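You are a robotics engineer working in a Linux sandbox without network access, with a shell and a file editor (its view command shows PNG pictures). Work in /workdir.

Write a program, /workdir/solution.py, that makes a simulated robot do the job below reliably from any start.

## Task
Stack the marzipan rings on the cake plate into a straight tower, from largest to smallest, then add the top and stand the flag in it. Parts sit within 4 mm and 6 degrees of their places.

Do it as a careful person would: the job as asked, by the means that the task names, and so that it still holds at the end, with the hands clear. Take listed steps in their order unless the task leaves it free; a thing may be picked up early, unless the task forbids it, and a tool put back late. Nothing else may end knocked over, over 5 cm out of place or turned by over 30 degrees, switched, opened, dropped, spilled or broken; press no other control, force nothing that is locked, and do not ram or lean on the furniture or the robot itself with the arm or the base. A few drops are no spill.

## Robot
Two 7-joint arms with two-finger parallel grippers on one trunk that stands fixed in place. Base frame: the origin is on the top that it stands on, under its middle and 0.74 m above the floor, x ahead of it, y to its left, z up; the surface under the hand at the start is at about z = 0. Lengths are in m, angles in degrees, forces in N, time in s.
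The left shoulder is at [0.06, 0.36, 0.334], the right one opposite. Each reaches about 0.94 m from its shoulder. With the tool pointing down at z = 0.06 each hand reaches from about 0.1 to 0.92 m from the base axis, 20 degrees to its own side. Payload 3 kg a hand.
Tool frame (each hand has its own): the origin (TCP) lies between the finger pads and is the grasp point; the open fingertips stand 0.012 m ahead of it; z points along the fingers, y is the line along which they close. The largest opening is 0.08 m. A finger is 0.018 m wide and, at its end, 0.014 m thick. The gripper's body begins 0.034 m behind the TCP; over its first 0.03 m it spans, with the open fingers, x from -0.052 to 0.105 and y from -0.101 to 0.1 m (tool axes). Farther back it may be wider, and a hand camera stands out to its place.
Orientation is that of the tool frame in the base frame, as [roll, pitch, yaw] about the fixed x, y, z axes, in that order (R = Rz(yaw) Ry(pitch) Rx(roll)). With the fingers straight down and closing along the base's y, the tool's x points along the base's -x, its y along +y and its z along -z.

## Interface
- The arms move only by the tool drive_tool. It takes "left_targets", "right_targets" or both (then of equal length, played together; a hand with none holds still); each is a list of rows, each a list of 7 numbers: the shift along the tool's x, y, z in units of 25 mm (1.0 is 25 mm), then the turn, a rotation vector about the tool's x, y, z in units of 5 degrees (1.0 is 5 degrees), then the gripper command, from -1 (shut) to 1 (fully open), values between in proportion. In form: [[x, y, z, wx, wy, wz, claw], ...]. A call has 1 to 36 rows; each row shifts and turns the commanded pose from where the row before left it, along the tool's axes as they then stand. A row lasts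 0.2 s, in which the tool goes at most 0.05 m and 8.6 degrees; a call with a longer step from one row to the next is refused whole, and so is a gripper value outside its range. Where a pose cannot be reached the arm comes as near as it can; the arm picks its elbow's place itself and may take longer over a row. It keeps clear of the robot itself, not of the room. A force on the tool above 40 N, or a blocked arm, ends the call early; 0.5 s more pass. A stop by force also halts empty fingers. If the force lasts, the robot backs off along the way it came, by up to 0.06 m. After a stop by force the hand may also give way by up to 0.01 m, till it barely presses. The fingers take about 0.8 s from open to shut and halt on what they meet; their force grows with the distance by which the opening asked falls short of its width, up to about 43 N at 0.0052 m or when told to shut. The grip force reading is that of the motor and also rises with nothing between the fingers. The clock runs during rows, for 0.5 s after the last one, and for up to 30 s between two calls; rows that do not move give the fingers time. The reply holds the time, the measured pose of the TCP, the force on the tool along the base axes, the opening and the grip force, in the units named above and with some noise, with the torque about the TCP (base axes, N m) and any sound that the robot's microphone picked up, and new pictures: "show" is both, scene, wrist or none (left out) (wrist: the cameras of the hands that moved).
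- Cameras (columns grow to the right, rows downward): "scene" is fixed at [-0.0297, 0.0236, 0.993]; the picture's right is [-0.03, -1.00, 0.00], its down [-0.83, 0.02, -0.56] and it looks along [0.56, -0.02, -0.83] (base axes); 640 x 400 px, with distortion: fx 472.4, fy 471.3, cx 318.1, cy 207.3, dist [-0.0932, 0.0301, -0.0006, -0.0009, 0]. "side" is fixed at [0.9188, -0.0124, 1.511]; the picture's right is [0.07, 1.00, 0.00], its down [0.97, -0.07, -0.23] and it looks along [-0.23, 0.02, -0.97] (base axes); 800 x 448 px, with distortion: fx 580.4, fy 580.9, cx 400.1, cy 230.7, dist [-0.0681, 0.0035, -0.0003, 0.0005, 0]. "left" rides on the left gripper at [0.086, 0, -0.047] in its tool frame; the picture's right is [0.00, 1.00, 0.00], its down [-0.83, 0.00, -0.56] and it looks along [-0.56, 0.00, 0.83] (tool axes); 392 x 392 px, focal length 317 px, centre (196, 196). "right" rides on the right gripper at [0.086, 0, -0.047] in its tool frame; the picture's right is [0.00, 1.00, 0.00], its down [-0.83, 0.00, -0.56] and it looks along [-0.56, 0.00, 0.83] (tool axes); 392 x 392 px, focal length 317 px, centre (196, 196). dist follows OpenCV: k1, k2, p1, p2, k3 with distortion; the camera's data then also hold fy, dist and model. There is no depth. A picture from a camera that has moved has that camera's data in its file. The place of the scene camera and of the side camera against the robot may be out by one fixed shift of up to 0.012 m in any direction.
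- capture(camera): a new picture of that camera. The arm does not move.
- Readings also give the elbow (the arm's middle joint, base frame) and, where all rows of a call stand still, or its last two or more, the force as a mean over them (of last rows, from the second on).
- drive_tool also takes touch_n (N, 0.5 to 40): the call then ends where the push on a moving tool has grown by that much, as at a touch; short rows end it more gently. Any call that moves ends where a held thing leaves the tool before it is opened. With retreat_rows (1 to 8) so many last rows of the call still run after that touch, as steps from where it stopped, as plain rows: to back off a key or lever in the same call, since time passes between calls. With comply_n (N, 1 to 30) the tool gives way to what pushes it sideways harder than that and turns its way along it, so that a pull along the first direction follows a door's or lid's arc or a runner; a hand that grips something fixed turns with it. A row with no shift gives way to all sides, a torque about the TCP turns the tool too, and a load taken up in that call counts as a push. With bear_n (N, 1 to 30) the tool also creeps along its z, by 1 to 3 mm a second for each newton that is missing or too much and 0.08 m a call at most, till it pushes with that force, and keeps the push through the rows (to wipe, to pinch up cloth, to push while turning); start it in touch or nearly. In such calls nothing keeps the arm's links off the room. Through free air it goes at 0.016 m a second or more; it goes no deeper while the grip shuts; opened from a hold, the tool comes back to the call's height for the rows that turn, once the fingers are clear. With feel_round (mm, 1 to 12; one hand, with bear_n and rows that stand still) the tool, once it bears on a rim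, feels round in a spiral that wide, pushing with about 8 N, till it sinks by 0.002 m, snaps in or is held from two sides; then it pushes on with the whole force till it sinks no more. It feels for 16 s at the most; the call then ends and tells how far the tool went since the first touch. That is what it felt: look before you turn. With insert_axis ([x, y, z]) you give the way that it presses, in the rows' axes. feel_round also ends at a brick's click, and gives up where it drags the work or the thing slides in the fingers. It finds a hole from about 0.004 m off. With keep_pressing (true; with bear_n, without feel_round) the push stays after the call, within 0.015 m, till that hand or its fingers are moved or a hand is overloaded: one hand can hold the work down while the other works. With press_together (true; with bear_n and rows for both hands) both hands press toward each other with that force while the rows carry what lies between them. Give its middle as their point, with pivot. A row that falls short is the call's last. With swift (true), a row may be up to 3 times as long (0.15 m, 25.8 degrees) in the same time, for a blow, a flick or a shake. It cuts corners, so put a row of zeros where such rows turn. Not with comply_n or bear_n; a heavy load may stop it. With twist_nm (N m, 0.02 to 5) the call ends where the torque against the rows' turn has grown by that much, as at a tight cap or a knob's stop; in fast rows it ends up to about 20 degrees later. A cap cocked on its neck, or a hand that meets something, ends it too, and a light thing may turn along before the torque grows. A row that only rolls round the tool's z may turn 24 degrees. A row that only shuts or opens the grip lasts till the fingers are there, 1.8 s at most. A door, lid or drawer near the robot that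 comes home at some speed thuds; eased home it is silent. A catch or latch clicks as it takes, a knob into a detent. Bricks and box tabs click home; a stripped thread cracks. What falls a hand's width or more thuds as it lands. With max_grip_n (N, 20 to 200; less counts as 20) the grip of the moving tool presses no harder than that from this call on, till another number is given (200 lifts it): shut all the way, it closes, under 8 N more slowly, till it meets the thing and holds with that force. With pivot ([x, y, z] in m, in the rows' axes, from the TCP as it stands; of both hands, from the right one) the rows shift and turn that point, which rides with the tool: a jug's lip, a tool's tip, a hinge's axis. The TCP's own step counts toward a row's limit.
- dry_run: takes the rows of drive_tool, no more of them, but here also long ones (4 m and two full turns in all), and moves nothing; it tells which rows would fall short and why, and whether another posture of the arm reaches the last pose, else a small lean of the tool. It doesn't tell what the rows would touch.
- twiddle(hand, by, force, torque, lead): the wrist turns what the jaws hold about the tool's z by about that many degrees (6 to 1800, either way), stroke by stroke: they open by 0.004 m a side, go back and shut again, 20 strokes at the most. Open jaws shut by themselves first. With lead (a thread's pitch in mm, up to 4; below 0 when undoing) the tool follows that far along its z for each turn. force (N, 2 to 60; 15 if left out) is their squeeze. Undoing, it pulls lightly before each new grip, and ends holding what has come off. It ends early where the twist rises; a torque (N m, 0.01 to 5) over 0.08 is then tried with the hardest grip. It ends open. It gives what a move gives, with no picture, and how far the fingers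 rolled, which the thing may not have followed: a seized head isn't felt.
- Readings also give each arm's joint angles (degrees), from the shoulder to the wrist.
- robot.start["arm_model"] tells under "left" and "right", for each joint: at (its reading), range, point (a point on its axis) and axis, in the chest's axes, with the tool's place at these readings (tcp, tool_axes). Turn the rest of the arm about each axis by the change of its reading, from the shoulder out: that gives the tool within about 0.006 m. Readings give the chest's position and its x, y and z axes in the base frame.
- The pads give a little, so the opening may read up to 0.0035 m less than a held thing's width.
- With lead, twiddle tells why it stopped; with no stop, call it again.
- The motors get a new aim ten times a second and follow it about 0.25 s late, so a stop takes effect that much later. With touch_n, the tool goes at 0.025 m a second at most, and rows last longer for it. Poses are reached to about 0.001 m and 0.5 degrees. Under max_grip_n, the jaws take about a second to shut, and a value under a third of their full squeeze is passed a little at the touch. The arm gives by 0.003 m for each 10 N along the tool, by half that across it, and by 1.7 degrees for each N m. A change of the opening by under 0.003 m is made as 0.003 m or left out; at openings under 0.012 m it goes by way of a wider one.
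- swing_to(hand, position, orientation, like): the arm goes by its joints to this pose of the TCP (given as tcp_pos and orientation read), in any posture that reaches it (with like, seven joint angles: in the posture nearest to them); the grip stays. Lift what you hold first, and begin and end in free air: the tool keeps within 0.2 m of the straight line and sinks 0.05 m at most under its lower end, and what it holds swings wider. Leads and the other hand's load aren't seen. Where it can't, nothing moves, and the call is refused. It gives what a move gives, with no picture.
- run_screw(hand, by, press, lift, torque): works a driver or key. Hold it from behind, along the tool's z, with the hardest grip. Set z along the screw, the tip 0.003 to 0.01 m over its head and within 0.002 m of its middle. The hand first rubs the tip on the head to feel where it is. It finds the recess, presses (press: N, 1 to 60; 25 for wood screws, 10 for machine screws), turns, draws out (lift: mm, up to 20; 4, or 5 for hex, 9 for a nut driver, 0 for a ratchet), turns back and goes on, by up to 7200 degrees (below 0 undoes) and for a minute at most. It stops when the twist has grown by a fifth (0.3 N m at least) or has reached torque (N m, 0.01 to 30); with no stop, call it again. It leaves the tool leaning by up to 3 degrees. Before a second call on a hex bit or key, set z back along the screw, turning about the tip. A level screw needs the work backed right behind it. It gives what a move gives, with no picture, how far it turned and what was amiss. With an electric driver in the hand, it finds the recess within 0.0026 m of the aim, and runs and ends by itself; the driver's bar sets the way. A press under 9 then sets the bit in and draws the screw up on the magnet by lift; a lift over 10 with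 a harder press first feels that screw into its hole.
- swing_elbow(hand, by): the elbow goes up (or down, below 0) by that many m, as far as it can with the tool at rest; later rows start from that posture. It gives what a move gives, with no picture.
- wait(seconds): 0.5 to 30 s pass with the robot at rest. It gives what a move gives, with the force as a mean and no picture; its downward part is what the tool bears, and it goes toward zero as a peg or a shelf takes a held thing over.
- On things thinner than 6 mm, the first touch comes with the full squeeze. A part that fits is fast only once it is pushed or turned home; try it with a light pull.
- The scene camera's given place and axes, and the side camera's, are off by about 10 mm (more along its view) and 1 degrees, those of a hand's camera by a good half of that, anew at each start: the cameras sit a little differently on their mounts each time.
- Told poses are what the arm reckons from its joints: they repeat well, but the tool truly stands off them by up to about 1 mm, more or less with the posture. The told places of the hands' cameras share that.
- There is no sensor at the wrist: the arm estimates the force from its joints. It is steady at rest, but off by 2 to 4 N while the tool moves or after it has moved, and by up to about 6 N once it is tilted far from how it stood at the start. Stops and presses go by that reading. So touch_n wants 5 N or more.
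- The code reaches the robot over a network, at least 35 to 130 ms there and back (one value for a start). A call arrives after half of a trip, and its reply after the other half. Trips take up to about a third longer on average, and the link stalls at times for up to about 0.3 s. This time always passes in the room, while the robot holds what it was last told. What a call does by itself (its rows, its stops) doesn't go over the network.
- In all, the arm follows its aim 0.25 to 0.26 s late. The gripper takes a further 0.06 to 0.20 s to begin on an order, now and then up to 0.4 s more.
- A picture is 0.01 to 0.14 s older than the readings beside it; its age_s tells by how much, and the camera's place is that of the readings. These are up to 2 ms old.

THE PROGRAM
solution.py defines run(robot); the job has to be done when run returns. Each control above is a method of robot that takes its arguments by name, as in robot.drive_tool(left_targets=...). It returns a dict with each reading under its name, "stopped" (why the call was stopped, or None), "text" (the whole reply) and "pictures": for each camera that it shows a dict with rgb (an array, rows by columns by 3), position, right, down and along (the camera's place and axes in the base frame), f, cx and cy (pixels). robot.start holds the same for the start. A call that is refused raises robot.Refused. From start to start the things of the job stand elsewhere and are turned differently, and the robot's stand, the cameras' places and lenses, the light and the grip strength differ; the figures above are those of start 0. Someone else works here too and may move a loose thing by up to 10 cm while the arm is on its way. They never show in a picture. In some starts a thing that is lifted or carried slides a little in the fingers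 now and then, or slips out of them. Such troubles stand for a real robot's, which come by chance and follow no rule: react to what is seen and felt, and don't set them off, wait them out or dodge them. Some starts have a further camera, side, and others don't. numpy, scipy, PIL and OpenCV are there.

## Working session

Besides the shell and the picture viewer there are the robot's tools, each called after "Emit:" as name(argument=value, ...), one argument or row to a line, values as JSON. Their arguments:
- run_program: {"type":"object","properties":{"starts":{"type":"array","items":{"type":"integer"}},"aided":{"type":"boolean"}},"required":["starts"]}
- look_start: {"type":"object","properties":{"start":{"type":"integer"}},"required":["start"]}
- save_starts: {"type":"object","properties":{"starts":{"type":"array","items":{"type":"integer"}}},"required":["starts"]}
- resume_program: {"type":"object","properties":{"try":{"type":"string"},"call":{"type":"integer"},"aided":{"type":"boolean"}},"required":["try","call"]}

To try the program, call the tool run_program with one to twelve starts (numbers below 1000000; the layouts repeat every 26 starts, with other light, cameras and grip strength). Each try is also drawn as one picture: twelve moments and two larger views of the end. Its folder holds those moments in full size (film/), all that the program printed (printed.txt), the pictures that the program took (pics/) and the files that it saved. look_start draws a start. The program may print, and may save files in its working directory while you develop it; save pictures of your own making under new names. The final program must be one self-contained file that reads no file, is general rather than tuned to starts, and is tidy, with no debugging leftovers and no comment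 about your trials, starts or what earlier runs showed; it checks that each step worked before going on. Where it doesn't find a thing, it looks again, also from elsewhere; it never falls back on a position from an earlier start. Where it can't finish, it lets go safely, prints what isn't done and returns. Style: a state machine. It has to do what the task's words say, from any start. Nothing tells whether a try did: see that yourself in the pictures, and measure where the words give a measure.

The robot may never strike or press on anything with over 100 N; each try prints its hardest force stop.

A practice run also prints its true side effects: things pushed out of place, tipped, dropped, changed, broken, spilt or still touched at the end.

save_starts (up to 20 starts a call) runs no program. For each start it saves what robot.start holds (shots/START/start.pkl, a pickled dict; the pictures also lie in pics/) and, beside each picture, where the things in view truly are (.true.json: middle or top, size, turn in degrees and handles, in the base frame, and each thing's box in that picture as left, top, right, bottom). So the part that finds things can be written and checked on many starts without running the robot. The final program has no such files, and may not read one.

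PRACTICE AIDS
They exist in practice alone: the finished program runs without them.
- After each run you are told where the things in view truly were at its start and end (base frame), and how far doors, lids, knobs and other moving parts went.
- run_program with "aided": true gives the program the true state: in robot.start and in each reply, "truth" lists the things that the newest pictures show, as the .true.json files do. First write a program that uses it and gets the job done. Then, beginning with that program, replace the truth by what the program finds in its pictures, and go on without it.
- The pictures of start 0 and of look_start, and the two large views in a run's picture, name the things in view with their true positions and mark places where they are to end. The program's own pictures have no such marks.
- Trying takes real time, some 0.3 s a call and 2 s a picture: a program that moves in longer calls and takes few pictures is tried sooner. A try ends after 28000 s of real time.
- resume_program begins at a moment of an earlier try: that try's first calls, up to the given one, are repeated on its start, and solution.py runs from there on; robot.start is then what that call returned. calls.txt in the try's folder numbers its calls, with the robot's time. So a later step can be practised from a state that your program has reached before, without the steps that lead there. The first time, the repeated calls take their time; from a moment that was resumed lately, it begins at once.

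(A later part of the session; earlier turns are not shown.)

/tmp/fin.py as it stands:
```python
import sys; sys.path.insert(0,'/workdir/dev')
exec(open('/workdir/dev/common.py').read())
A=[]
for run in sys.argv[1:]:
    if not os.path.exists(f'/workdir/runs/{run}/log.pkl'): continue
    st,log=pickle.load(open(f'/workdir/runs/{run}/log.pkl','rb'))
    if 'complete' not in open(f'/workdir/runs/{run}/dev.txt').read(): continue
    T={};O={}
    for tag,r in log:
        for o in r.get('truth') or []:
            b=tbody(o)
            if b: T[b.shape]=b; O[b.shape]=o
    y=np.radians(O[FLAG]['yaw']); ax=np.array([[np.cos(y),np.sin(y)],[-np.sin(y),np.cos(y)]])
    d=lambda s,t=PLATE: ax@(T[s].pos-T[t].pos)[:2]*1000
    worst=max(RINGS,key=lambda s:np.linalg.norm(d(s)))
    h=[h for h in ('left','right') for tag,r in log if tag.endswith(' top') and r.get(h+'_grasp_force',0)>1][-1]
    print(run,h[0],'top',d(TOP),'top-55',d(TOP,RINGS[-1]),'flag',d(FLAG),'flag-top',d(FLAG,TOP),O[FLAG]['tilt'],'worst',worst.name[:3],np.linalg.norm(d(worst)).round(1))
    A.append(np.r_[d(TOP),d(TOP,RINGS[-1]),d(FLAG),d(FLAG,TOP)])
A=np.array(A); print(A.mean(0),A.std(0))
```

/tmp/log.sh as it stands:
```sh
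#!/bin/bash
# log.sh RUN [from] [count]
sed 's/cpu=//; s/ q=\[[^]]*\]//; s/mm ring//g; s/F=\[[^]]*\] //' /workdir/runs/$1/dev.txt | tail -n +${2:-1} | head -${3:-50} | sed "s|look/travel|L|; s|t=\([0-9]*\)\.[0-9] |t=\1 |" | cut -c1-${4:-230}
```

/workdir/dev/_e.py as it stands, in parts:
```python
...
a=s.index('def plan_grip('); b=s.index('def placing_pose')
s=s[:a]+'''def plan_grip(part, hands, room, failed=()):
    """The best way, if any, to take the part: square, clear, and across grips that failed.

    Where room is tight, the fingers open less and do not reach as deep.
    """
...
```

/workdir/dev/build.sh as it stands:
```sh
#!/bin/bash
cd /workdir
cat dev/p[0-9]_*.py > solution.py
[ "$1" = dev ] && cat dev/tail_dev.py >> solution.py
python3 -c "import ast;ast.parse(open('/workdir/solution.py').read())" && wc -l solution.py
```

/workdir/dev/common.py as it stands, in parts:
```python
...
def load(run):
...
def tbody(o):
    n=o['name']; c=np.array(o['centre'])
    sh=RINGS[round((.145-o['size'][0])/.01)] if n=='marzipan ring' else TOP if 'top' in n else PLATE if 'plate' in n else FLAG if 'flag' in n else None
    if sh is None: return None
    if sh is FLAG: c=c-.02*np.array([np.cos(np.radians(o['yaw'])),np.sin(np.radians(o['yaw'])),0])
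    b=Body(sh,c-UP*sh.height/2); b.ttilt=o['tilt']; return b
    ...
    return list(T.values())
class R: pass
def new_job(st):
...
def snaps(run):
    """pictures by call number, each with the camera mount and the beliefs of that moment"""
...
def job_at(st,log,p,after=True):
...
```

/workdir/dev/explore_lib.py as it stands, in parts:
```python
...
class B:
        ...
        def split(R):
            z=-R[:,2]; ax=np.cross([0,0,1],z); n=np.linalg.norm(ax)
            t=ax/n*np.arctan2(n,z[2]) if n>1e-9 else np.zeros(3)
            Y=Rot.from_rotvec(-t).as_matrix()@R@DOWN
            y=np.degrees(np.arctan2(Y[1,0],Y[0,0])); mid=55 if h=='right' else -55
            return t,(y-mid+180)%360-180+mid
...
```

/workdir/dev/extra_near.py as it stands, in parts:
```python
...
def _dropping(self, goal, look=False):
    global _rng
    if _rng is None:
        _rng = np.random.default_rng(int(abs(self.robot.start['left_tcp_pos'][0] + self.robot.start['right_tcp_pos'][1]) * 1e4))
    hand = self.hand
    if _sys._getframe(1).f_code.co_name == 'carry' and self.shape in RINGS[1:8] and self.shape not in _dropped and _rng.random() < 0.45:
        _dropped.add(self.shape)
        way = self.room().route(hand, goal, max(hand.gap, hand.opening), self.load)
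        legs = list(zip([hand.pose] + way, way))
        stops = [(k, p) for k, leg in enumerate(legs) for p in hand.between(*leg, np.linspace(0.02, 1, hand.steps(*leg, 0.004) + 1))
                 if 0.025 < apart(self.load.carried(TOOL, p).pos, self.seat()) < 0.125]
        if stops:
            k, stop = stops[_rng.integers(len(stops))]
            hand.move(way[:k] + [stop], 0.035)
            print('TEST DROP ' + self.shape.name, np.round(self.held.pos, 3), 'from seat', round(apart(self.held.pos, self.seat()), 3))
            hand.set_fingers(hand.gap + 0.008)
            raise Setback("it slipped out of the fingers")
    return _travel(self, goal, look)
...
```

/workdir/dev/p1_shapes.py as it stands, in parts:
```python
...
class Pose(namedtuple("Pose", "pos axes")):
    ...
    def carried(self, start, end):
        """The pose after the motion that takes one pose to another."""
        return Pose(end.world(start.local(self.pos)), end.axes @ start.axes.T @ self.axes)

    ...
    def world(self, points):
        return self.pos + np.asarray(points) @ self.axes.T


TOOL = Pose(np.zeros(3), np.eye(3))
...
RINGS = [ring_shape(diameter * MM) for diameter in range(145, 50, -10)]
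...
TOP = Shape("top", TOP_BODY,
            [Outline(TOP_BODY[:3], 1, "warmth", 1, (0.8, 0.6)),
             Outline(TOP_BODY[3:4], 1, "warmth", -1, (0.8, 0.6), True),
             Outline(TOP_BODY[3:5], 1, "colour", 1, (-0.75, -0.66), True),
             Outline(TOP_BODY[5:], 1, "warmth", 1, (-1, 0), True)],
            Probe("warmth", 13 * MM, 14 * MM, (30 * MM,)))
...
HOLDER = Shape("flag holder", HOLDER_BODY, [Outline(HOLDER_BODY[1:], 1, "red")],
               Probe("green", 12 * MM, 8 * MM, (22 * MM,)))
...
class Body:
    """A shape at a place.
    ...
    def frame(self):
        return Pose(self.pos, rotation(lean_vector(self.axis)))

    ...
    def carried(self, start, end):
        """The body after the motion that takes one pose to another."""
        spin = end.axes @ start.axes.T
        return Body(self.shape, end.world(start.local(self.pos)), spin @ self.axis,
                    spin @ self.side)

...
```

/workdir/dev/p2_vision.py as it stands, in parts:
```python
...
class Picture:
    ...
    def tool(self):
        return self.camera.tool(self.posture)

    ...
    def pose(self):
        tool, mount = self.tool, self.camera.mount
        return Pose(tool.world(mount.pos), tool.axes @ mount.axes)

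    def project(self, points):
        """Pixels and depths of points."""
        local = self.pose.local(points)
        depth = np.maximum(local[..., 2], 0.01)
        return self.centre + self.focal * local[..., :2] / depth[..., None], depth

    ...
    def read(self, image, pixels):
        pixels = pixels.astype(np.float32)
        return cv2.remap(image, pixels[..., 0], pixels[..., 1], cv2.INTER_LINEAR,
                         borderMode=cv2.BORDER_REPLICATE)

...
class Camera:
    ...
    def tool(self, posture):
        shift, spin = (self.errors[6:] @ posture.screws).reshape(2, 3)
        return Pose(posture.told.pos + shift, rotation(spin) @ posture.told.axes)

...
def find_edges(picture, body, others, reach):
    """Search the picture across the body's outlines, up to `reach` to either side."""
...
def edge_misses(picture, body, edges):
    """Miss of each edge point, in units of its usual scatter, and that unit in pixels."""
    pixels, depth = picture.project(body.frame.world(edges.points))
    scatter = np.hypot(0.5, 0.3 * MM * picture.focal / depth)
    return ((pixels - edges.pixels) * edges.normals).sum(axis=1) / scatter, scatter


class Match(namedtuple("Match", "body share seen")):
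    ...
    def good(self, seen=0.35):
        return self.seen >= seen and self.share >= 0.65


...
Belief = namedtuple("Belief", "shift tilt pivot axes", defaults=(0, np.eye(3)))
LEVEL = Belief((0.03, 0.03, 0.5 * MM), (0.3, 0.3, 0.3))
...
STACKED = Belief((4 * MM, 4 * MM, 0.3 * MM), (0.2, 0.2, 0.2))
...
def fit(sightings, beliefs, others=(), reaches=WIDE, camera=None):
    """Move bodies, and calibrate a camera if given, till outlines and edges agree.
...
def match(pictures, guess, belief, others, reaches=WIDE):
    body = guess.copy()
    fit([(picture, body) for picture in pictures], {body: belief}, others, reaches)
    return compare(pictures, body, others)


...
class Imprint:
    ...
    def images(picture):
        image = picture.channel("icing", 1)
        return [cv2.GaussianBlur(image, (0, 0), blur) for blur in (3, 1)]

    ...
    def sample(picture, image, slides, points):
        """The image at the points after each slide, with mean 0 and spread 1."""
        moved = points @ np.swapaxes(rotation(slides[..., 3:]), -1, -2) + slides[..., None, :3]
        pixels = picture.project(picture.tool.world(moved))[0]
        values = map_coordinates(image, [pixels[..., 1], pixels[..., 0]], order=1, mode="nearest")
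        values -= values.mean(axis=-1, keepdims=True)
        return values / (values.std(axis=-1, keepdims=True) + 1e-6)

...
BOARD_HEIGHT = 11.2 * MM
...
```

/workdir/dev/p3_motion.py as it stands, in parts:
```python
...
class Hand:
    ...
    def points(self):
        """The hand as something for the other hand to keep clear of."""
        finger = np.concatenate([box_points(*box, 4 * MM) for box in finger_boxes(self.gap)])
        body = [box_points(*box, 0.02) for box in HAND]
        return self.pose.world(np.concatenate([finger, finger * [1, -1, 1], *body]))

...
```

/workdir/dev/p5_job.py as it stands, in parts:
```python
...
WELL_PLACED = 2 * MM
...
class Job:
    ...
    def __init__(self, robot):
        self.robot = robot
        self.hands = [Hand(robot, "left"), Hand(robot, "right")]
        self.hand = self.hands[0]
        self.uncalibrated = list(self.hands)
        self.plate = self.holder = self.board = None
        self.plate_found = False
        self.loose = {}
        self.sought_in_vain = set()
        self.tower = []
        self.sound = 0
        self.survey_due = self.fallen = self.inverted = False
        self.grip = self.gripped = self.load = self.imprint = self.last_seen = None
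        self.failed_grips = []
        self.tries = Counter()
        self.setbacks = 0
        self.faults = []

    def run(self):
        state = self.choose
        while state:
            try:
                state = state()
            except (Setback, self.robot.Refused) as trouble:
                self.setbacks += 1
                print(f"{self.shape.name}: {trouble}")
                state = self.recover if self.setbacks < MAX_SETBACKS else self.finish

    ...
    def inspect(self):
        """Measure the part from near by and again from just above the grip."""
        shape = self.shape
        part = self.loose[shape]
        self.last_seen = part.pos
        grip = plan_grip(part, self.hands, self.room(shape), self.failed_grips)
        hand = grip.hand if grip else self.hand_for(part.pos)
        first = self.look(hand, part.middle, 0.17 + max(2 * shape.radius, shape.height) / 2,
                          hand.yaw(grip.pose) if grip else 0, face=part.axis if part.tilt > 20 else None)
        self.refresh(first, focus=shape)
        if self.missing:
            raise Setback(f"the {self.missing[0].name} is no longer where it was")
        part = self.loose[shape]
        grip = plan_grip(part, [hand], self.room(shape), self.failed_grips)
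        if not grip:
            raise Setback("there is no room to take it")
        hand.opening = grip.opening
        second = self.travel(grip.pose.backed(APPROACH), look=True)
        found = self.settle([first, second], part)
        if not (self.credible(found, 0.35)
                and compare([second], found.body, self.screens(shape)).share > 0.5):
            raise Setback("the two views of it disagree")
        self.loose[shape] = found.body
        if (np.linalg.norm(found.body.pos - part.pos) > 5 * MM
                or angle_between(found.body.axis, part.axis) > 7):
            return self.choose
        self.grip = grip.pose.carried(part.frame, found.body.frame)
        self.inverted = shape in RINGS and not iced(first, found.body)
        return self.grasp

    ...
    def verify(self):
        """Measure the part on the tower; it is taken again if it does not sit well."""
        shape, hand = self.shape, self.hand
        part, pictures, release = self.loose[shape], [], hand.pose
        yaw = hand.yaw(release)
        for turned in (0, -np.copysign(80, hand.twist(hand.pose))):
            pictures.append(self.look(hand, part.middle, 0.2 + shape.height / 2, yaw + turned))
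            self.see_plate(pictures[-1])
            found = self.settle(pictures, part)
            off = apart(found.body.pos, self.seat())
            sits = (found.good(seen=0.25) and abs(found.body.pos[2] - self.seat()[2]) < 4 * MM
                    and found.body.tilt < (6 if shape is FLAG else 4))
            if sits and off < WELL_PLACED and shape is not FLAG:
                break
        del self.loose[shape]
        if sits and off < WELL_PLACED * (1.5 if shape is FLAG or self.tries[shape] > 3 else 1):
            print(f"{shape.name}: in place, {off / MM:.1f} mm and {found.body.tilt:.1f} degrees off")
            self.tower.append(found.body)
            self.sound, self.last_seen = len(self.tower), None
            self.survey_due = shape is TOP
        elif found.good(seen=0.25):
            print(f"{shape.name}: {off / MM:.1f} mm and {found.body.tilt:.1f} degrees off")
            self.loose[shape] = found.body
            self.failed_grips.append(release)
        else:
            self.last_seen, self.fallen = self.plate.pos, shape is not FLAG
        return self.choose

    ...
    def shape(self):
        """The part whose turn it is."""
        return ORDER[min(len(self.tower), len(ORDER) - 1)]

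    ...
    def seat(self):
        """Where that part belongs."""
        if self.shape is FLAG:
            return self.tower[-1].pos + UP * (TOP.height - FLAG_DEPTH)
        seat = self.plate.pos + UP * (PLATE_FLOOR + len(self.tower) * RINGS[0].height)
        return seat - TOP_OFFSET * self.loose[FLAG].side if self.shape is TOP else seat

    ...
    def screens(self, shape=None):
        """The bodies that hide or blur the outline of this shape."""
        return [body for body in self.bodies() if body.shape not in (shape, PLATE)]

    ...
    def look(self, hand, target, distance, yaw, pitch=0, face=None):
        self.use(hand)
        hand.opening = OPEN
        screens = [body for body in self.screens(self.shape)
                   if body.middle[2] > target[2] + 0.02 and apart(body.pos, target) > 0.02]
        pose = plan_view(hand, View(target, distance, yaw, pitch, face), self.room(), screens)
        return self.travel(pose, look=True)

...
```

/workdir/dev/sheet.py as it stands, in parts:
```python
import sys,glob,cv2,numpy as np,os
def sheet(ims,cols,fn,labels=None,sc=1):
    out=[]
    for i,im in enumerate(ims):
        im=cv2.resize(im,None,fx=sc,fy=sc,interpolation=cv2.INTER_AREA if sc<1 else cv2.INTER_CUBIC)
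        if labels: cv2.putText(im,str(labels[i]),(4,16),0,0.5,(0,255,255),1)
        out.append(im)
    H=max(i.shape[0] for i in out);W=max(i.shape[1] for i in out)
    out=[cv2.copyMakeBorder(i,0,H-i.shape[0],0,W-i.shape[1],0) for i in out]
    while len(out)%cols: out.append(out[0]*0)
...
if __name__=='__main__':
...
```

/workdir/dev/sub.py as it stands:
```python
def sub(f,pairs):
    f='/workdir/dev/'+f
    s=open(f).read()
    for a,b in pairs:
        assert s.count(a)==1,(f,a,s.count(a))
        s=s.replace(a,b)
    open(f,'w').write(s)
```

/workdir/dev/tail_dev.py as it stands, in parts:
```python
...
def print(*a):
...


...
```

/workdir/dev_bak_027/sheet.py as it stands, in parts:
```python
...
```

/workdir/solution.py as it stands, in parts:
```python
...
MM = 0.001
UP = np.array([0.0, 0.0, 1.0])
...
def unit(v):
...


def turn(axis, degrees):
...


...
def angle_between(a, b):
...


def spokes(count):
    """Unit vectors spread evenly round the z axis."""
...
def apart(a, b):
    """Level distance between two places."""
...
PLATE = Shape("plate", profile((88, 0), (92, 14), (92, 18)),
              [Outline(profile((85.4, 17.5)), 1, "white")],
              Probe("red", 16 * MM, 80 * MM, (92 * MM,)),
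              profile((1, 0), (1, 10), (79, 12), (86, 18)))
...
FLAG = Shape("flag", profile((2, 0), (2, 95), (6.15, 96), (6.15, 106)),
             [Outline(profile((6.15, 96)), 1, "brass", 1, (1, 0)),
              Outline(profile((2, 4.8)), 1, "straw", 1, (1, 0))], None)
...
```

```bash
cd /workdir; /tmp/log.sh 035_start92 12 60 190 | grep -v "imprint\|survey"
```

```text
   [86] t=235 2.4 inspect/look/use/travel 105  l 25 p=[0.6618, 0.46, 0.333] o=[-179.8, 0.0, 179.6] gap=0.08 0.0 
   [87] t=238 0.1 inspect/L 105  r 14 p=[0.4976, -0.1624, 0.2056] o=[179.9, -0.2, -100.9] gap=0.0796 0.0 
   [88] t=243 2.6 inspect/travel 105  r 11 p=[0.5395, -0.1761, 0.1042] o=[162.3, 39.7, -123.3] gap=0.0276 0.0 
   [89] t=246 0.1 grasp/take 105  r 11 p=[0.5433, -0.1473, 0.0715] o=[160.6, 40.6, -124.2] gap=0.0276 0.0 
share at grip 0.58 0.25 [0.2 0.5 0.5]
   [90] t=248 0.0 grasp/take 105  r 3 p=[0.5431, -0.1473, 0.0711] o=[160.6, 40.6, -124.2] gap=0.0177 6.8 
   [92] t=249 0.1 grasp 105  r 5 p=[0.5389, -0.1658, 0.1015] o=[160.8, 40.6, -123.7] gap=0.0176 7.0  held true [-0.1 42.8 11.5] tilt 65 est [-0.5 43.  11.5]
   [93] t=253 0.1 carry/travel 105  r 16 p=[0.5604, -0.0844, 0.1646] o=[179.9, -21.0, -122.6] gap=0.0175 6.5  held true [-2.2 43.  11.7] tilt 2 est [-0.5 43.  11.5]
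   [94] t=257 2.2 set_down/put 105  r 6 p=[0.5602, -0.0849, 0.1203] o=[179.5, -22.0, -122.4] gap=0.0175 6.9  held true [-1.6 43.3 11.9] tilt 1 est [-1.2 43.  12.1]
   [95] t=261 2.1 set_down/put/shift_load 105  r 4 p=[0.5602, -0.0849, 0.1101] o=[179.5, -22.0, -122.4] gap=0.0175 6.3  held true [-1.2 43.4 10.8] tilt 1 est [-1.2 43.1 12.1]
   [96] t=262 0.0 set_down/put/let_go 105  r 3 p=[0.5602, -0.0849, 0.11] o=[179.5, -22.0, -122.4] gap=0.0305 0.2 
   [97] t=264 0.0 set_down/put/let_go 105  r 5 p=[0.5679, -0.0745, 0.142] o=[179.5, -22.0, -122.4] gap=0.0305 0.1 
   [98] t=266 0.1 verify/L 105  r 6 p=[0.5053, -0.0912, 0.2246] o=[179.9, 0.0, -122.3] gap=0.08 0.1 
105 : in place, 0.6 mm and 0.0 degrees off
left mount [-0.5  4.2 -1.5] [-0.08 -0.73  0.26 -0.14 -0.09  0.17  0.04 -0.04  0.05]
right mount [ 0.7  8.7 -3.9] [-0.67 -0.47 -0.12  0.01 -0.01 -0.01 -0.05 -0.01  0.04]
```

```bash
cd /workdir; cp -r dev dev_bak_035; cd dev; grep -n "DEV(\|self.likeness" p[1-5]_*.py | cut -c1-90; awk 'length>100{print FILENAME":"FNR": "$0}' p[1-5]_*.py | grep -v "DEV("; cat > /tmp/unused.py <<'EOF'
import ast,re,glob
src=''.join(open(f).read() for f in sorted(glob.glob('/workdir/dev/p[0-9]_*.py')))
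t=ast.parse(src); names=set()
for n in ast.walk(t):
    if isinstance(n,(ast.FunctionDef,ast.ClassDef)): names.add(n.name)
    if isinstance(n,ast.Name) and isinstance(n.ctx,ast.Store): names.add(n.id)
    if isinstance(n,ast.Attribute) and isinstance(n.ctx,ast.Store): names.add(n.attr)
    if isinstance(n,ast.arg): names.add(n.arg)
    if isinstance(n,ast.alias): names.add(n.asname or n.name)
print([n for n in sorted(names) if len(re.findall(r'\b'+n+r'\b',src))<2])
for f in ast.walk(t):
    if isinstance(f,ast.FunctionDef):
        st={n.id for n in ast.walk(f) if isinstance(n,ast.Name) and isinstance(n.ctx,ast.Store)}|{a.arg for a in f.args.args}
        ld={n.id for n in ast.walk(f) if isinstance(n,ast.Name) and isinstance(n.ctx,ast.Load)}
        if st-ld-{'self','_'}: print(f.name,st-ld-{'self','_'})
EOF
python3 /tmp/unused.py; python3 -m pyflakes --version
```

```text
p2_vision.py:391:        self.likeness = likeness
p2_vision.py:509:    DEV("tumbled", np.round(middle, 3), np.round(axis, 2), round(scores.m
p5_job.py:197:            DEV("presented", round(found.share, 2), round(found.seen, 2), np
p5_job.py:266:            DEV("survey", part.shape.name, np.round((part.pos - plate.pos)[:
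p5_job.py:519:            if self.imprint: DEV("imprint", round(self.imprint.likeness, 3),
p5_job.py:523:            DEV("held", round(found.share, 2), round(found.seen, 2), np.roun
p5_job.py:574:        DEV("share at grip", round(there.share, 2), round(there.seen, 2), np
p2_vision.py:132:         """How firmly the errors are held to zero.  Those of the joints nearly cancel at the tool."""
p2_vision.py:388:             rough = self.sample(picture, images[0], self.SLIDES, self.points[few]) @ self.looks[0][few]
p2_vision.py:389:             likeness, slide = max([(likeness, slide), *map(refine, self.SLIDES[np.argsort(-rough)[:6]])],
p2_vision.py:498:     core = np.concatenate([spokes(12) @ turn("z", 7.5 * k) * (shape.radius - inset * MM) + z * MM * UP
p3_motion.py:166:         return angle_between(unit(np.cross(line, UP)), unit(np.cross(line, self.elbow - self.shoulder)))
p5_job.py:147:                           hand.yaw(grip.pose) if grip else 0, face=part.axis if part.tilt > 20 else None)
p5_job.py:244:             print(f"{shape.name}: in place, {off / MM:.1f} mm and {found.body.tilt:.1f} degrees off")
p5_job.py:349:         return [body for body in (self.plate, self.holder, *self.tower, *self.loose.values()) if body]
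p5_job.py:355:         return apart(body.pos, self.plate.pos) < PLATE.radius and body.lowest > self.seat()[2] - 0.025
p5_job.py:402:         """Find the flag holder: a round thing under the cloth, about which the board's edges fit."""
[]
python3.13: No module named pyflakes
```

```bash
cd /workdir/dev; sed -i '/DEV(/d; /self.likeness = likeness/d' p2_vision.py p5_job.py; cat > _e.py <<'EOF'
from sub import sub
sub('p2_vision.py',[
('"""How firmly the errors are held to zero.  Those of the joints nearly cancel at the tool."""','"""How firmly the errors are held to zero.  The joints\' errors nearly cancel at the tool."""'),
("""            rough = self.sample(picture, images[0], self.SLIDES, self.points[few]) @ self.looks[0][few]
            likeness, slide = max([(likeness, slide), *map(refine, self.SLIDES[np.argsort(-rough)[:6]])],
                                  key=lambda result: result[0])
""","""            rough = self.sample(picture, images[0], self.SLIDES, self.points[few])
            likeliest = self.SLIDES[np.argsort(-rough @ self.looks[0][few])[:6]]
            likeness, slide = max([(likeness, slide), *map(refine, likeliest)],
                                  key=lambda result: result[0])
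"""),
("""    core = np.concatenate([spokes(12) @ turn("z", 7.5 * k) * (shape.radius - inset * MM) + z * MM * UP
                           for k, (inset, z) in enumerate(product((3, 15), (-5, 5)))])
""","""    circles = product(shape.radius - np.array([3, 15]) * MM, (-5 * MM, 5 * MM))
    core = np.concatenate([spokes(12) @ turn("z", 7.5 * k) * radius + z * UP
                           for k, (radius, z) in enumerate(circles)])
""")])
sub('p3_motion.py',[
("""        return angle_between(unit(np.cross(line, UP)), unit(np.cross(line, self.elbow - self.shoulder)))
""","""        upper_arm = self.elbow - self.shoulder
        return angle_between(unit(np.cross(line, UP)), unit(np.cross(line, upper_arm)))
""")])
sub('p5_job.py',[
("""        first = self.look(hand, part.middle, 0.17 + max(2 * shape.radius, shape.height) / 2,
                          hand.yaw(grip.pose) if grip else 0, face=part.axis if part.tilt > 20 else None)
""","""        first = self.look(hand, part.middle, 0.17 + max(2 * shape.radius, shape.height) / 2,
                          yaw=hand.yaw(grip.pose) if grip else 0,
                          face=part.axis if part.tilt > 20 else None)
"""),
("""        del self.loose[shape]
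        if sits and off < WELL_PLACED * (1.5 if shape is FLAG or self.tries[shape] > 3 else 1):
            print(f"{shape.name}: in place, {off / MM:.1f} mm and {found.body.tilt:.1f} degrees off")
""","""        del self.loose[shape]
        misses = f"{off / MM:.1f} mm and {found.body.tilt:.1f} degrees off"
        if sits and off < WELL_PLACED * (1.5 if shape is FLAG or self.tries[shape] > 3 else 1):
            print(f"{shape.name}: in place, {misses}")
"""),
("""            print(f"{shape.name}: {off / MM:.1f} mm and {found.body.tilt:.1f} degrees off")
""","""            print(f"{shape.name}: to be set again, {misses}")
"""),
("""        return [body for body in (self.plate, self.holder, *self.tower, *self.loose.values()) if body]
""","""        known = (self.plate, self.holder, *self.tower, *self.loose.values())
        return [body for body in known if body]
"""),
("""        return apart(body.pos, self.plate.pos) < PLATE.radius and body.lowest > self.seat()[2] - 0.025
""","""        return (apart(body.pos, self.plate.pos) < PLATE.radius
                and body.lowest > self.seat()[2] - 0.025)
"""),
('"""Find the flag holder: a round thing under the cloth, about which the board\'s edges fit."""','"""Find the flag holder: a round thing under the cloth, with the board round it."""'),
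("""        self.robot = robot
        self.hands = [Hand""","""        # Besides setbacks and refusals, a picture that makes no sense can make a fit fail.
        self.troubles = (Setback, robot.Refused, LookupError, ValueError)
        self.hands = [Hand"""),
("""            except (Setback, self.robot.Refused) as trouble:
                self.setbacks""","""            except self.troubles as trouble:
                self.setbacks"""),
("""            except (Setback, self.robot.Refused) as trouble:
                self.faults""","""            except self.troubles as trouble:
                self.faults"""),
])
EOF
python3 _e.py; grep -n "self.robot" p5_job.py; sed -i 's/^class R: pass/class R: Refused=Exception/' common.py; sed -i "s/int(abs(self.robot.start/int(abs(self.hand.robot.start/; s/+ self.robot.start/+ self.hand.robot.start/" extra_*.py; awk 'length>100{print FILENAME":"FNR": "$0}' p[1-5]_*.py; ./build.sh; python3 /tmp/unused.py; grep -n "^\s*#" ../solution.py | cut -c1-140
```

```text
1847 solution.py
[]
21:# ------------------------------------------------------------------ geometry
94:# -------------------------------------------------------------------- shapes
96:# An outline is where the line of sight grazes a profile of (radius, height) corners,
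97:# from outside (side 1) or inside (side -1).  The channel falls across it in the
98:# direction of `fall`.  With `facing`, it only counts where a surface with that normal
99:# faces the camera.  A `stark` one also shows against marzipan behind it.
102:# A probe tells a shape roughly from above: the channel is high on one circle at this
103:# height and low on the others.
288:# -------------------------------------------------------------------- vision
302:# The tool's pose as told, and how it shifts and turns with each of the first six joints.
503:# What is known of a body beforehand: the spreads along three axes of its point at the
504:# height `pivot`, and of its tilt about these axes.
735:# The board's corners, measured from the flag holder, which is a part of it.
800:# -------------------------------------------------------------------- motion
804:# The hand behind its fingers, as boxes in the tool frame: palm, camera bracket and flange.
1067:# --------------------------------------------------------------------- grips
1069:# Marzipan is soft, so the fingers are asked to close only `squeeze` past its width.
1070:# `radius` is where the fingers hold a ring's wall, or 0 to hold the part across.
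1071:# `tips` and `waist` are the heights of the fingertips and of the pads' bearing above its underside.
1074:# A look at a target, with the tool's yaw and pitch; `face` is the side to see it from, if any.
1211:# ----------------------------------------------------------------------- job
1215:# The flag leans toward its cloth in the loose hole, so the top is set a little the other way.
1223:# Yaw, pitch, distance and aim beside the plate of the views that calibrate a camera.
1226:# Where the hands meet, well above the tower.
1239:        # Besides setbacks and refusals, a picture that makes no sense can make a fit fail.
1267:    # ---- states
1528:    # ---- what is known
1598:    # ---- seeing
1739:    # ---- moving
```

```bash
cd /workdir; python3 /tmp/fin.py $(ls runs | grep -E "^02[5-7]") | cut -c1-150
```

```text
025_start60 r top [-3. -0.] top-55 [-3.  1.] flag [0. 0.] flag-top [3. 0.] 5 worst 95  2.0
025_start61 r top [-0.98  1.02] top-55 [-1.    0.02] flag [2.01 0.62] flag-top [ 3.  -0.4] 5 worst 75  2.0
026_start66 l top [-0.05 -1.  ] top-55 [0. 0.] flag [ 2.97 -1.2 ] flag-top [ 3.02 -0.21] 5 worst 135 1.4
026_start67 l top [-1.    0.02] top-55 [-0.98  1.02] flag [ 3.  -0.4] flag-top [ 4.   -0.42] 5 worst 85  3.2
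026_start68 r top [-2. -0.] top-55 [-2. -0.] flag [1. 0.] flag-top [3. 0.] 5 worst 95  1.4
026_start69 l top [-1.   -0.03] top-55 [-1.   -0.03] flag [2.99 0.8 ] flag-top [3.99 0.84] 5 worst 115 1.0
026_start70 r top [-0.  2.] top-55 [-1.  1.] flag [3. 1.] flag-top [ 3. -1.] 5 worst 115 2.0
026_start71 r top [-3.  -0.1] top-55 [-4.   -0.14] flag [ 0.02 -0.3 ] flag-top [ 3.02 -0.2 ] 5 worst 65  2.0
026_start72 l top [0. 0.] top-55 [-1.02 -0.98] flag [ 3.  -0.4] flag-top [ 3.  -0.4] 5 worst 105 1.4
026_start76 l top [-1.   -0.02] top-55 [-0.98 -1.02] flag [ 3.01 -0.6 ] flag-top [ 4.01 -0.58] 5 worst 105 1.4
027_start64 r top [ 0. -1.] top-55 [-0.  1.] flag [ 3. -2.] flag-top [ 3. -1.] 5 worst 125 2.0
027_start75 l top [-1.96 -1.07] top-55 [-1.96 -1.07] flag [ 1.06 -1.27] flag-top [ 3.02 -0.2 ] 5 worst 85  1.4
027_start77 l top [-1. -0.] top-55 [-3. -0.] flag [3. 0.] flag-top [4. 0.] 5 worst 55  2.0
027_start78 r top [-3. -0.] top-55 [-3. -0.] flag [1. 0.] flag-top [4. 0.] 5 worst 145 1.4
027_start79 r top [-1.   -0.03] top-55 [-1.   -0.03] flag [ 3.02 -0.2 ] flag-top [ 4.02 -0.16] 5 worst 125 1.0
027_start80 l top [-2. -0.] top-55 [-3.  1.] flag [ 2. -1.] flag-top [ 4. -1.] 5 worst 115 2.0
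027_start81 l top [0. 0.] top-55 [-2.05  0.89] flag [ 4.07 -0.74] flag-top [ 4.07 -0.74] 5 worst 55  2.2
027_start82 r top [-3. -1.] top-55 [-2. -1.] flag [ 1. -1.] flag-top [4. 0.] 5 worst 135 1.4
[-1.33 -0.07 -1.72  0.09  2.17 -0.37  3.51 -0.3 ] [1.1  0.71 1.1  0.74 1.17 0.74 0.5  0.45]
```

```bash
cd /workdir; ls start0 start0/pics shots/1 shots/1/pics 2>/dev/null | head -40; python3 - <<'EOF'
import json,glob
for f in glob.glob('/workdir/shots/1/pics/*scene.true.json'):
    d=json.load(open(f)); d=d if isinstance(d,list) else d.get('things',d)
    for o in d:
        if 'flag' in o['name'] or 'top' in o['name']: print(o)
EOF
grep -h "put/shift_load flag\|let_go flag" runs/027_start7[5-9]/dev.txt | cut -c1-260 | head -8
```

```text
shots/1:
pics
start.pkl

shots/1/pics:
000_left.json
000_left.png
000_left.true.json
000_right.json
000_right.png
000_right.true.json
000_scene.json
000_scene.png
000_scene.true.json
000_side.json
000_side.png
000_side.true.json

start0:
pics

start0/pics:
000_left.json
000_left.png
000_right.json
000_right.png
000_scene.json
000_scene.png
000_side.json
000_side.png
{'name': 'marzipan top', 'centre': [0.739, -0.043, 0.021], 'size': [0.042, 0.042, 0.026], 'yaw': -67.0, 'tilt': 25, 'foot_top_z': [-0.003, 0.044], 'box': [342, 237, 361, 257]}
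{'name': 'cake flag', 'centre': [0.684, 0.068, 0.064], 'size': [0.053, 0.013, 0.106], 'yaw': 91.0, 'tilt': 1, 'foot_top_z': [0.01, 0.117], 'box': [357, 178, 373, 213]}
   [272] t=628.4 cpu=0.1 set_down/put/shift_load flag l 9 p=[0.4642, 0.0341, 0.2989] o=[179.6, 0.3, 109.5] F=[-0.4, -0.4, 0.1] gap=0.0122 20.3 q=[20, -3, 19, 127, 1, 55, -32]  held true [17.8  6.7 47.9] tilt 0 est [ 0.6 -0.1 48.1]
   [273] t=629.9 cpu=0.0 set_down/put/let_go flag l 3 p=[0.4642, 0.0341, 0.2989] o=[179.6, 0.3, 109.5] F=[-0.4, -0.6, 0.1] gap=0.0252 0.0 q=[20, -3, 19, 127, 1, 55, -32]  MOVED flag [0.465 0.053 0.251]->[0.465 0.056 0.248] tilt 5
   [274] t=631.5 cpu=0.0 set_down/put/let_go flag l 5 p=[0.4641, 0.0342, 0.334] o=[179.6, 0.3, 109.5] F=[0.8, -0.2, -2.2] gap=0.0252 0.0 q=[20, -5, 18, 124, 2, 60, -33] 
   [165] t=395.8 cpu=0.1 set_down/put/shift_load flag r 9 p=[0.4653, -0.0525, 0.3026] o=[-180.0, 2.1, -100.1] F=[0.5, -0.1, -1.4] gap=0.0124 15.2 q=[19, -6, 18, 130, 4, 54, -46]  held true [-18.2   3.9  53.3] tilt 1 est [ 2.1  0.2 52.3]
   [166] t=397.4 cpu=0.0 set_down/put/let_go flag r 3 p=[0.4653, -0.0525, 0.3026] o=[-180.0, 2.1, -100.1] F=[0.6, -0.2, -1.8] gap=0.0253 0.0 q=[19, -6, 18, 130, 4, 54, -46]  MOVED flag [ 0.465 -0.032  0.25 ]->[ 0.465 -0.029  0.248] tilt 5
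   [167] t=398.9 cpu=0.0 set_down/put/let_go flag r 5 p=[0.465, -0.0539, 0.3374] o=[-180.0, 2.1, -100.1] F=[-0.4, 0.3, -3.0] gap=0.0253 0.0 q=[18, -8, 18, 127, 4, 59, -46] 
   [181] t=450.8 cpu=0.1 set_down/put/shift_load flag r 9 p=[0.4648, -0.0088, 0.2985] o=[179.8, 0.3, -100.0] F=[-1.5, 0.4, 1.1] gap=0.0125 17.8 q=[43, 0, -2, 124, 0, 56, -39]  held true [-20.3   3.2  48.6] tilt 0 est [ 0.3 -0.1 49. ]
   [182] t=452.1 cpu=0.0 set_down/put/let_go flag r 3 p=[0.4651, -0.0089, 0.2976] o=[179.8, 0.3, -100.0] F=[-0.5, -0.2, 1.2] gap=0.0255 0.1 q=[43, 0, -2, 124, 0, 56, -39]  MOVED flag [0.465 0.012 0.25 ]->[0.465 0.015 0.248] tilt 5
```

View /workdir/start0/pics/000_side.png

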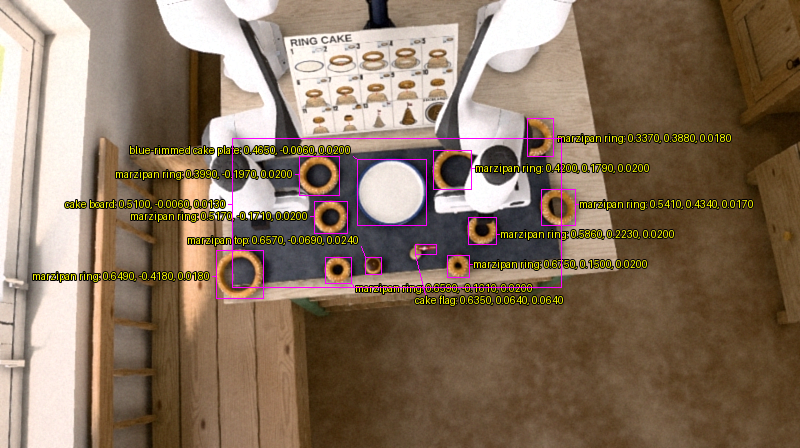

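```bash
cd /workdir; ls runs | tr '\n' ' ' | cut -c1-900; echo; grep -l "flag" runs/0[01]*/printed.txt 2>/dev/null | head -30 | tr '\n' ' '; ls dev
```

```text
003_start0 004_start0 005_start9 006_start9 007_start0 008_start1 008_start11 008_start12 008_start14 008_start15 008_start2 008_start20 008_start24 008_start3 008_start5 008_start6 008_start8 009_start0 009_start1 009_start6 009_start9 010_start0 010_start1 010_start2 010_start9 011_start0 011_start1 011_start2 011_start9 012_start0 012_start13 012_start17 012_start2 012_start25 012_start3 012_start4 012_start8 013_start1 013_start25 013_start6 013_start9 014_start6 015_start6 016_start6 017_start6 018_start6 019_start0 019_start12 019_start24 019_start28 019_start29 019_start31 019_start33 019_start4 020_start0 020_start12 020_start29 020_start31 020_start40 020_start41 020_start42 020_start43 020_start44 020_start45 020_start46 020_start47 021_start12 021_start45 021_start46 021_start48 022_start49 022_start50 022_start51 022_start52 022_start53 022_start54 023_start52 023_start55 023

runs/003_start0/printed.txt runs/006_start9/printed.txt runs/007_start0/printed.txt runs/009_start0/printed.txt runs/009_start1/printed.txt runs/009_start6/printed.txt runs/009_start9/printed.txt runs/011_start1/printed.txt runs/012_start25/printed.txt runs/013_start1/printed.txt runs/013_start25/printed.txt runs/013_start6/printed.txt runs/013_start9/printed.txt runs/014_start6/printed.txt runs/015_start6/printed.txt runs/016_start6/printed.txt runs/018_start6/printed.txt runs/019_start0/printed.txt runs/019_start12/printed.txt runs/019_start29/printed.txt runs/019_start31/printed.txt _e.py
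build.sh
common.py
explore_005.py
explore_lib.py
extra_drop.py
extra_meet.py
extra_near.py
extra_one.py
extra_ring0.py
extra_towerdrop.py
p1_shapes.py
p2_vision.py
p3_motion.py
p4_grips.py
p5_job.py
plantest.py
profilefit.py
resume.py
shapefit.py
sheet.py
sub.py
tail_dev.py
```

```bash
cd /workdir; for r in 003_start0 006_start9 007_start0 009_start0 013_start6 014_start6 015_start6 016_start6 017_start6 018_start6; do echo == $r; cat runs/$r/printed.txt runs/$r/dev.txt 2>/dev/null | grep -i "flag" | grep -i "touch\|force\|push\|stop\|bear" | cut -c1-330 | tail -2; done
```

```text
== 003_start0
{'stopped': None, 'text': 'right hand would fall short: row 2 (row 2: joint 2, 7 at its end (1 is at the shoulder); short by 0.73 m and 0.0 degrees; no clear posture reaches the last pose from here; it does with the tool turned by [-15.0, -26.0, -3.0] degrees about the base axes)', 'right hand would fall short': 'row 2 (row 2: j
== 006_start9
{'stopped': None, 'text': 'left hand would fall short: row 1 (row 1: the arm is stretched; short by 0.124 m and 0.0 degrees; no clear posture reaches the last pose from here)', 'left hand would fall short': 'row 1 (row 1: the arm is stretched; short by 0.124 m and 0.0 degrees; no clear posture reaches the last pose from here)', 
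== 007_start0
== 009_start0
== 013_start6
   [176] t=434.1 cpu=0.0 recover/put_aside/put flag r 8 p=[0.6502, 0.0194, 0.1241] o=[-179.6, -4.1, -90.0] F=[0.6, -0.1, 0.3] gap=0.0122 17.2 q=[20, 43, 17, 87, -19, 54, -46] stopped in row 6 (right hand): the force on the tool changed by as much as was asked; the commanded pose now l held true [-18.    1.5  46.9] tilt 6 est [-6
   [180] t=440.8 cpu=0.0 recover/put_aside/put flag r 8 p=[0.6497, 0.0189, 0.1238] o=[-179.2, -4.3, -90.1] F=[-0.5, 0.8, 2.8] gap=0.0122 17.2 q=[20, 43, 17, 88, -20, 54, -45] stopped in row 6 (right hand): the force on the tool changed by as much as was asked; the commanded pose now l held true [-16.7   1.4  47.7] tilt 7 est [-7
== 014_start6
   [9] t=411.8 cpu=0.0 set_down/put flag r 10 p=[0.4798, -0.0307, 0.2982] o=[-180.0, 0.2, -104.2] F=[1.0, 1.0, 0.6] gap=0.0125 16.0 q=[14, 0, 24, 124, 0, 56, -38] stopped in row 10 (right hand): the force on the tool changed by as much as was asked; the commanded pose now  held true [-19.2   3.7  49.3] tilt 1 est [-0.  -0.  49.3
== 015_start6
== 016_start6
   [8] t=410.3 cpu=0.0 set_down/put/shift_load flag r 10 p=[0.4794, -0.0309, 0.2985] o=[-180.0, -0.3, -105.0] F=[-0.4, 0.9, 0.0] gap=0.0125 17.0 q=[14, 0, 24, 124, 0, 56, -37] stopped in row 10 (right hand): the force on the tool changed by as much as was asked; the commanded pose now  held true [-19.9   3.6  49.4] tilt 1 est [-
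== 017_start6
== 018_start6
   [8] t=410.4 cpu=0.0 set_down/put/shift_load flag r 10 p=[0.4803, -0.0307, 0.299] o=[-179.8, 1.1, -105.2] F=[-0.3, 0.6, 1.9] gap=0.0125 17.0 q=[14, -1, 24, 125, 1, 55, -38] stopped in row 10 (right hand): the force on the tool changed by as much as was asked; the commanded pose now  held true [-19.5   4.   49.4] tilt 0 est [ 0
```

```bash
cd /workdir; cat > /tmp/top.py <<'EOF'
exec(open('/workdir/dev/common.py').read())
import glob
A=[]
for d in sorted(sum((glob.glob(f'/workdir/runs/{r}*') for r in sys.argv[1:]),[])):
    run=os.path.basename(d)
    if not os.path.exists(d+'/dev.txt') or 'complete' not in open(d+'/dev.txt').read(): continue
    P=snaps(run); st,log=pickle.load(open(f'{d}/log.pkl','rb'))
    T={}
    for tag,r in log:
        for o in r.get('truth') or []:
            b=tbody(o)
            if b: T[b.shape]=b
    v=[n for n in P if P[n].tag.startswith('verify') and P[n].tag.endswith(' top')]
    s=[n for n in P if P[n].tag.startswith('survey') and n>v[-1]][:3]
    if len(s)<3: continue
    true=(T[TOP].pos-T[PLATE].pos)[:2]*1000
    a=P[v[-1]].after; ver=(a[TOP].pos-a[PLATE].pos)[:2]*1000
    job=job_at(st,log,P[s[0]],after=False)
    bodies=[Body(b.shape,b.pos,b.axis) for b in (job.plate,*job.tower)]; plate,*parts=bodies
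    pics=[P[n] for n in s]
    fit(list(product(pics,bodies)),dict.fromkeys(bodies,STACKED),parts+list(job.loose.values()))
    sur=(parts[-1].pos-plate.pos)[:2]*1000
    r55=(parts[-2].pos-plate.pos)[:2]*1000; t55=(T[RINGS[-1]].pos-T[PLATE].pos)[:2]*1000
    pe=(a[PLATE].pos-T[PLATE].pos)[:2]*1000
    print(run,P[v[-1]].hand[0],'true',true,'verify',ver,'survey',sur,'| 55 true',t55,'survey',r55,'plate err',pe)
    A.append(np.r_[true,ver-true,sur-true,r55-t55,pe,(ver+sur)/2-true])
A=np.array(A); print('true, verify-true, survey-true, 55 survey-true, plate err, mean-true'); print(A.mean(0)); print(A.std(0))
EOF
python3 /tmp/top.py 025 026 027
```

```text
025_start60 r true [ 0. -3.] verify [-0.33 -1.62] survey [-0.38 -1.67] | 55 true [1. 0.] survey [-0.08 -0.22] plate err [ 0.36 -0.59]
025_start61 r true [-1. -1.] verify [ 0.02 -1.44] survey [-0.24 -1.5 ] | 55 true [-1.  0.] survey [-0.67  0.26] plate err [ 0.94 -0.79]
026_start66 l true [1. 0.] verify [ 0.97 -1.67] survey [-0.09 -1.15] | 55 true [1. 0.] survey [ 0.08 -0.07] plate err [-0.52  0.61]
026_start67 l true [ 0. -1.] verify [-0.29 -0.83] survey [-0.57 -0.89] | 55 true [1. 0.] survey [ 0.53 -0.14] plate err [1.69 0.99]
026_start68 r true [ 0. -2.] verify [-0.07 -1.47] survey [-0.76 -1.7 ] | 55 true [0. 0.] survey [-0.82 -0.04] plate err [-0.24 -0.82]
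026_start69 l true [ 0. -1.] verify [ 0.21 -0.88] survey [ 0.02 -1.36] | 55 true [0. 0.] survey [ 0.23 -0.65] plate err [ 0.22 -0.1 ]
026_start70 r true [-2.  0.] verify [-1.86 -0.6 ] survey [-1.71 -0.07] | 55 true [-1.  1.] survey [0.01 0.57] plate err [0.32 0.23]
026_start71 r true [ 0. -3.] verify [ 0.29 -1.74] survey [-0.12 -2.05] | 55 true [0. 1.] survey [ 0.43 -0.07] plate err [ 0.44 -0.74]
026_start72 l true [0. 0.] verify [-0.31 -1.13] survey [ 0.21 -1.25] | 55 true [-1.  1.] survey [-0.55  0.18] plate err [-0.57  1.46]
026_start76 l true [ 0. -1.] verify [ 0.76 -1.26] survey [ 0.73 -1.11] | 55 true [-1.  0.] survey [-0.28  0.4 ] plate err [-0.1   0.19]
027_start64 r true [1. 0.] verify [ 0.81 -0.36] survey [ 0.98 -0.42] | 55 true [2. 0.] survey [2.62 1.25] plate err [ 0.2  -0.69]
027_start75 l true [ 1. -2.] verify [ 0.36 -2.38] survey [ 0.84 -2.15] | 55 true [0. 0.] survey [-0.02 -1.34] plate err [0.41 1.31]
027_start77 l true [ 0. -1.] verify [ 0.06 -2.11] survey [ 0.06 -1.52] | 55 true [0. 2.] survey [0.36 1.34] plate err [-0.75  1.19]
027_start78 r true [ 0. -3.] verify [-0.24 -1.87] survey [-0.35 -1.92] | 55 true [0. 0.] survey [-0.18 -0.28] plate err [-0.05 -0.3 ]
027_start79 r true [ 0. -1.] verify [ 0.49 -1.37] survey [ 0.49 -1.29] | 55 true [0. 0.] survey [ 0.58 -0.15] plate err [0.49 0.17]
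027_start80 l true [ 0. -2.] verify [ 0.13 -2.47] survey [-0.13 -2.54] | 55 true [1. 1.] survey [0.21 1.53] plate err [0.45 0.72]
027_start81 l true [0. 0.] verify [-0.44 -0.95] survey [-0.6  -0.79] | 55 true [1. 2.] survey [-0.21  1.16] plate err [0.09 0.68]
027_start82 r true [ 1. -3.] verify [ 0.75 -1.84] survey [ 0.61 -1.88] | 55 true [ 0. -1.] survey [0.15 0.03] plate err [ 0.15 -1.02]
true, verify-true, survey-true, 55 survey-true, plate err, mean-true
[ 0.06 -1.33  0.02 -0.11 -0.11 -0.07 -0.03 -0.18  0.2   0.14 -0.05 -0.09]
[0.7  1.11 0.41 0.87 0.48 0.74 0.67 0.67 0.55 0.79 0.41 0.8 ]
```

```bash
cd /workdir; cat > /tmp/pl.py <<'EOF'
exec(open('/workdir/dev/common.py').read())
import glob
D=[];E=[]
for d in sorted(sum((glob.glob(f'/workdir/runs/{r}*') for r in sys.argv[1:]),[])):
    run=os.path.basename(d)
    if not os.path.exists(d+'/dev.txt') or 'complete' not in open(d+'/dev.txt').read(): continue
    P=snaps(run); st,log=pickle.load(open(f'{d}/log.pkl','rb'))
    T={}
    for tag,r in log:
        for o in r.get('truth') or []:
            b=tbody(o)
            if b: T[b.shape]=b
    true=Body(PLATE,np.r_[T[PLATE].pos[:2],BOARD_HEIGHT])
    for n,p in P.items():
        kind=p.tag.split('/')[0]
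        if kind not in('carry','verify','survey','calibrate'): continue
        if kind=='calibrate': p.camera.errors=log[-1][1]['snap']['errors'][p.hand]
        if PLATE not in p.before or HOLDER not in p.before: continue
        job=job_at(st,log,p,after=False)
        if apart(job.plate.pos,true.pos)>.005: continue
        others=job.screens()+([p.load.carried(TOOL,p.tool)] if p.load else [])
        f=match([p],job.plate,Belief((3*MM,3*MM,.1*MM),LEVEL.tilt),others)
        if not f.good(.2): continue
        eye=p.pose.pos; u=unit((eye-true.pos)*[1,1,0]); e=(f.body.pos-true.pos)*1000
        D.append((run,kind,len(job.tower),p.hand,e@u,e@np.cross(UP,u),f.seen,e[0],e[1]))
        ed=find_edges(p,true,others,2.5*MM); w=true.frame.world(ed.points); m,sc=edge_misses(p,true,ed)
        dep=p.project(w)[1]; out=unit((w-true.pos)*[1,1,0]); s=eye-w
        slope=(s*out).sum(1)/s[:,2]
        px2=p.project(w+out*MM)[0]-p.project(w)[0]; gain=(px2*ed.normals).sum(1)
        pix=p.project(w)[0]
        for k in np.flatnonzero(ed.found): E.append((len(D)-1,slope[k],-m[k]*sc[k]/gain[k],dep[k],1/gain[k],*pix[k],out[k,0],out[k,1]))
pickle.dump((D,np.array(E)),open('/tmp/pl.pkl','wb'))
for kind in('calibrate','carry','verify','survey'):
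    for lv in ((0,1),(2,3),(4,5),(6,7),(8,9),(10,11)):
        a=np.array([d[4:7] for d in D if d[1]==kind and d[2] in lv])
        if len(a)>3: print(kind,lv,len(a),a.mean(0),a.std(0)[:2])
EOF
python3 /tmp/pl.py 025 026 027
```

```text
Traceback (most recent call last):
  File "/tmp/pl.py", line 17, in <module>
    if kind=='calibrate': p.camera.errors=log[-1][1]['snap']['errors'][p.hand]
                                          ~~~~~~~~~~~~~~~~~~^^^^^^^^^^
KeyError: 'errors'
```

```bash
cd /workdir; sed -i "s/p.camera.errors=log\[-1\]\[1\]\['snap'\]\['errors'\]\[p.hand\]/p.camera.errors=errors_of(log[-1][1]['snap'],p.hand,p.camera)/" /tmp/pl.py; python3 /tmp/pl.py 025 026 027
```

```text
calibrate (0, 1) 128 [0.22 0.01 0.94] [0.62 0.59]
carry (0, 1) 37 [-0.1  -0.01  0.4 ] [0.57 0.61]
carry (2, 3) 36 [-0.05 -0.03  0.32] [0.51 0.55]
carry (4, 5) 37 [ 0.16 -0.1   0.4 ] [0.49 0.58]
carry (6, 7) 39 [ 0.28 -0.19  0.48] [0.59 0.63]
carry (8, 9) 40 [ 0.32 -0.09  0.48] [0.47 0.72]
carry (10, 11) 34 [ 0.45 -0.29  0.56] [0.54 0.83]
verify (0, 1) 18 [-0.07  0.05  1.  ] [0.43 0.56]
verify (2, 3) 38 [ 0.02 -0.06  0.69] [0.47 0.62]
verify (4, 5) 36 [ 0.18 -0.03  0.66] [0.5  0.58]
verify (6, 7) 37 [ 0.24 -0.12  0.68] [0.54 0.62]
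verify (8, 9) 38 [ 0.29 -0.11  0.71] [0.5 0.7]
verify (10, 11) 74 [ 0.59 -0.2   0.76] [0.57 0.71]
survey (2, 3) 9 [ 0.2  -0.17  0.64] [0.28 0.29]
survey (6, 7) 6 [ 0.46 -0.34  0.66] [0.35 0.52]
survey (8, 9) 6 [1.02 0.43 0.67] [0.51 0.53]
survey (10, 11) 57 [0.86 0.16 0.67] [0.71 0.59]
```

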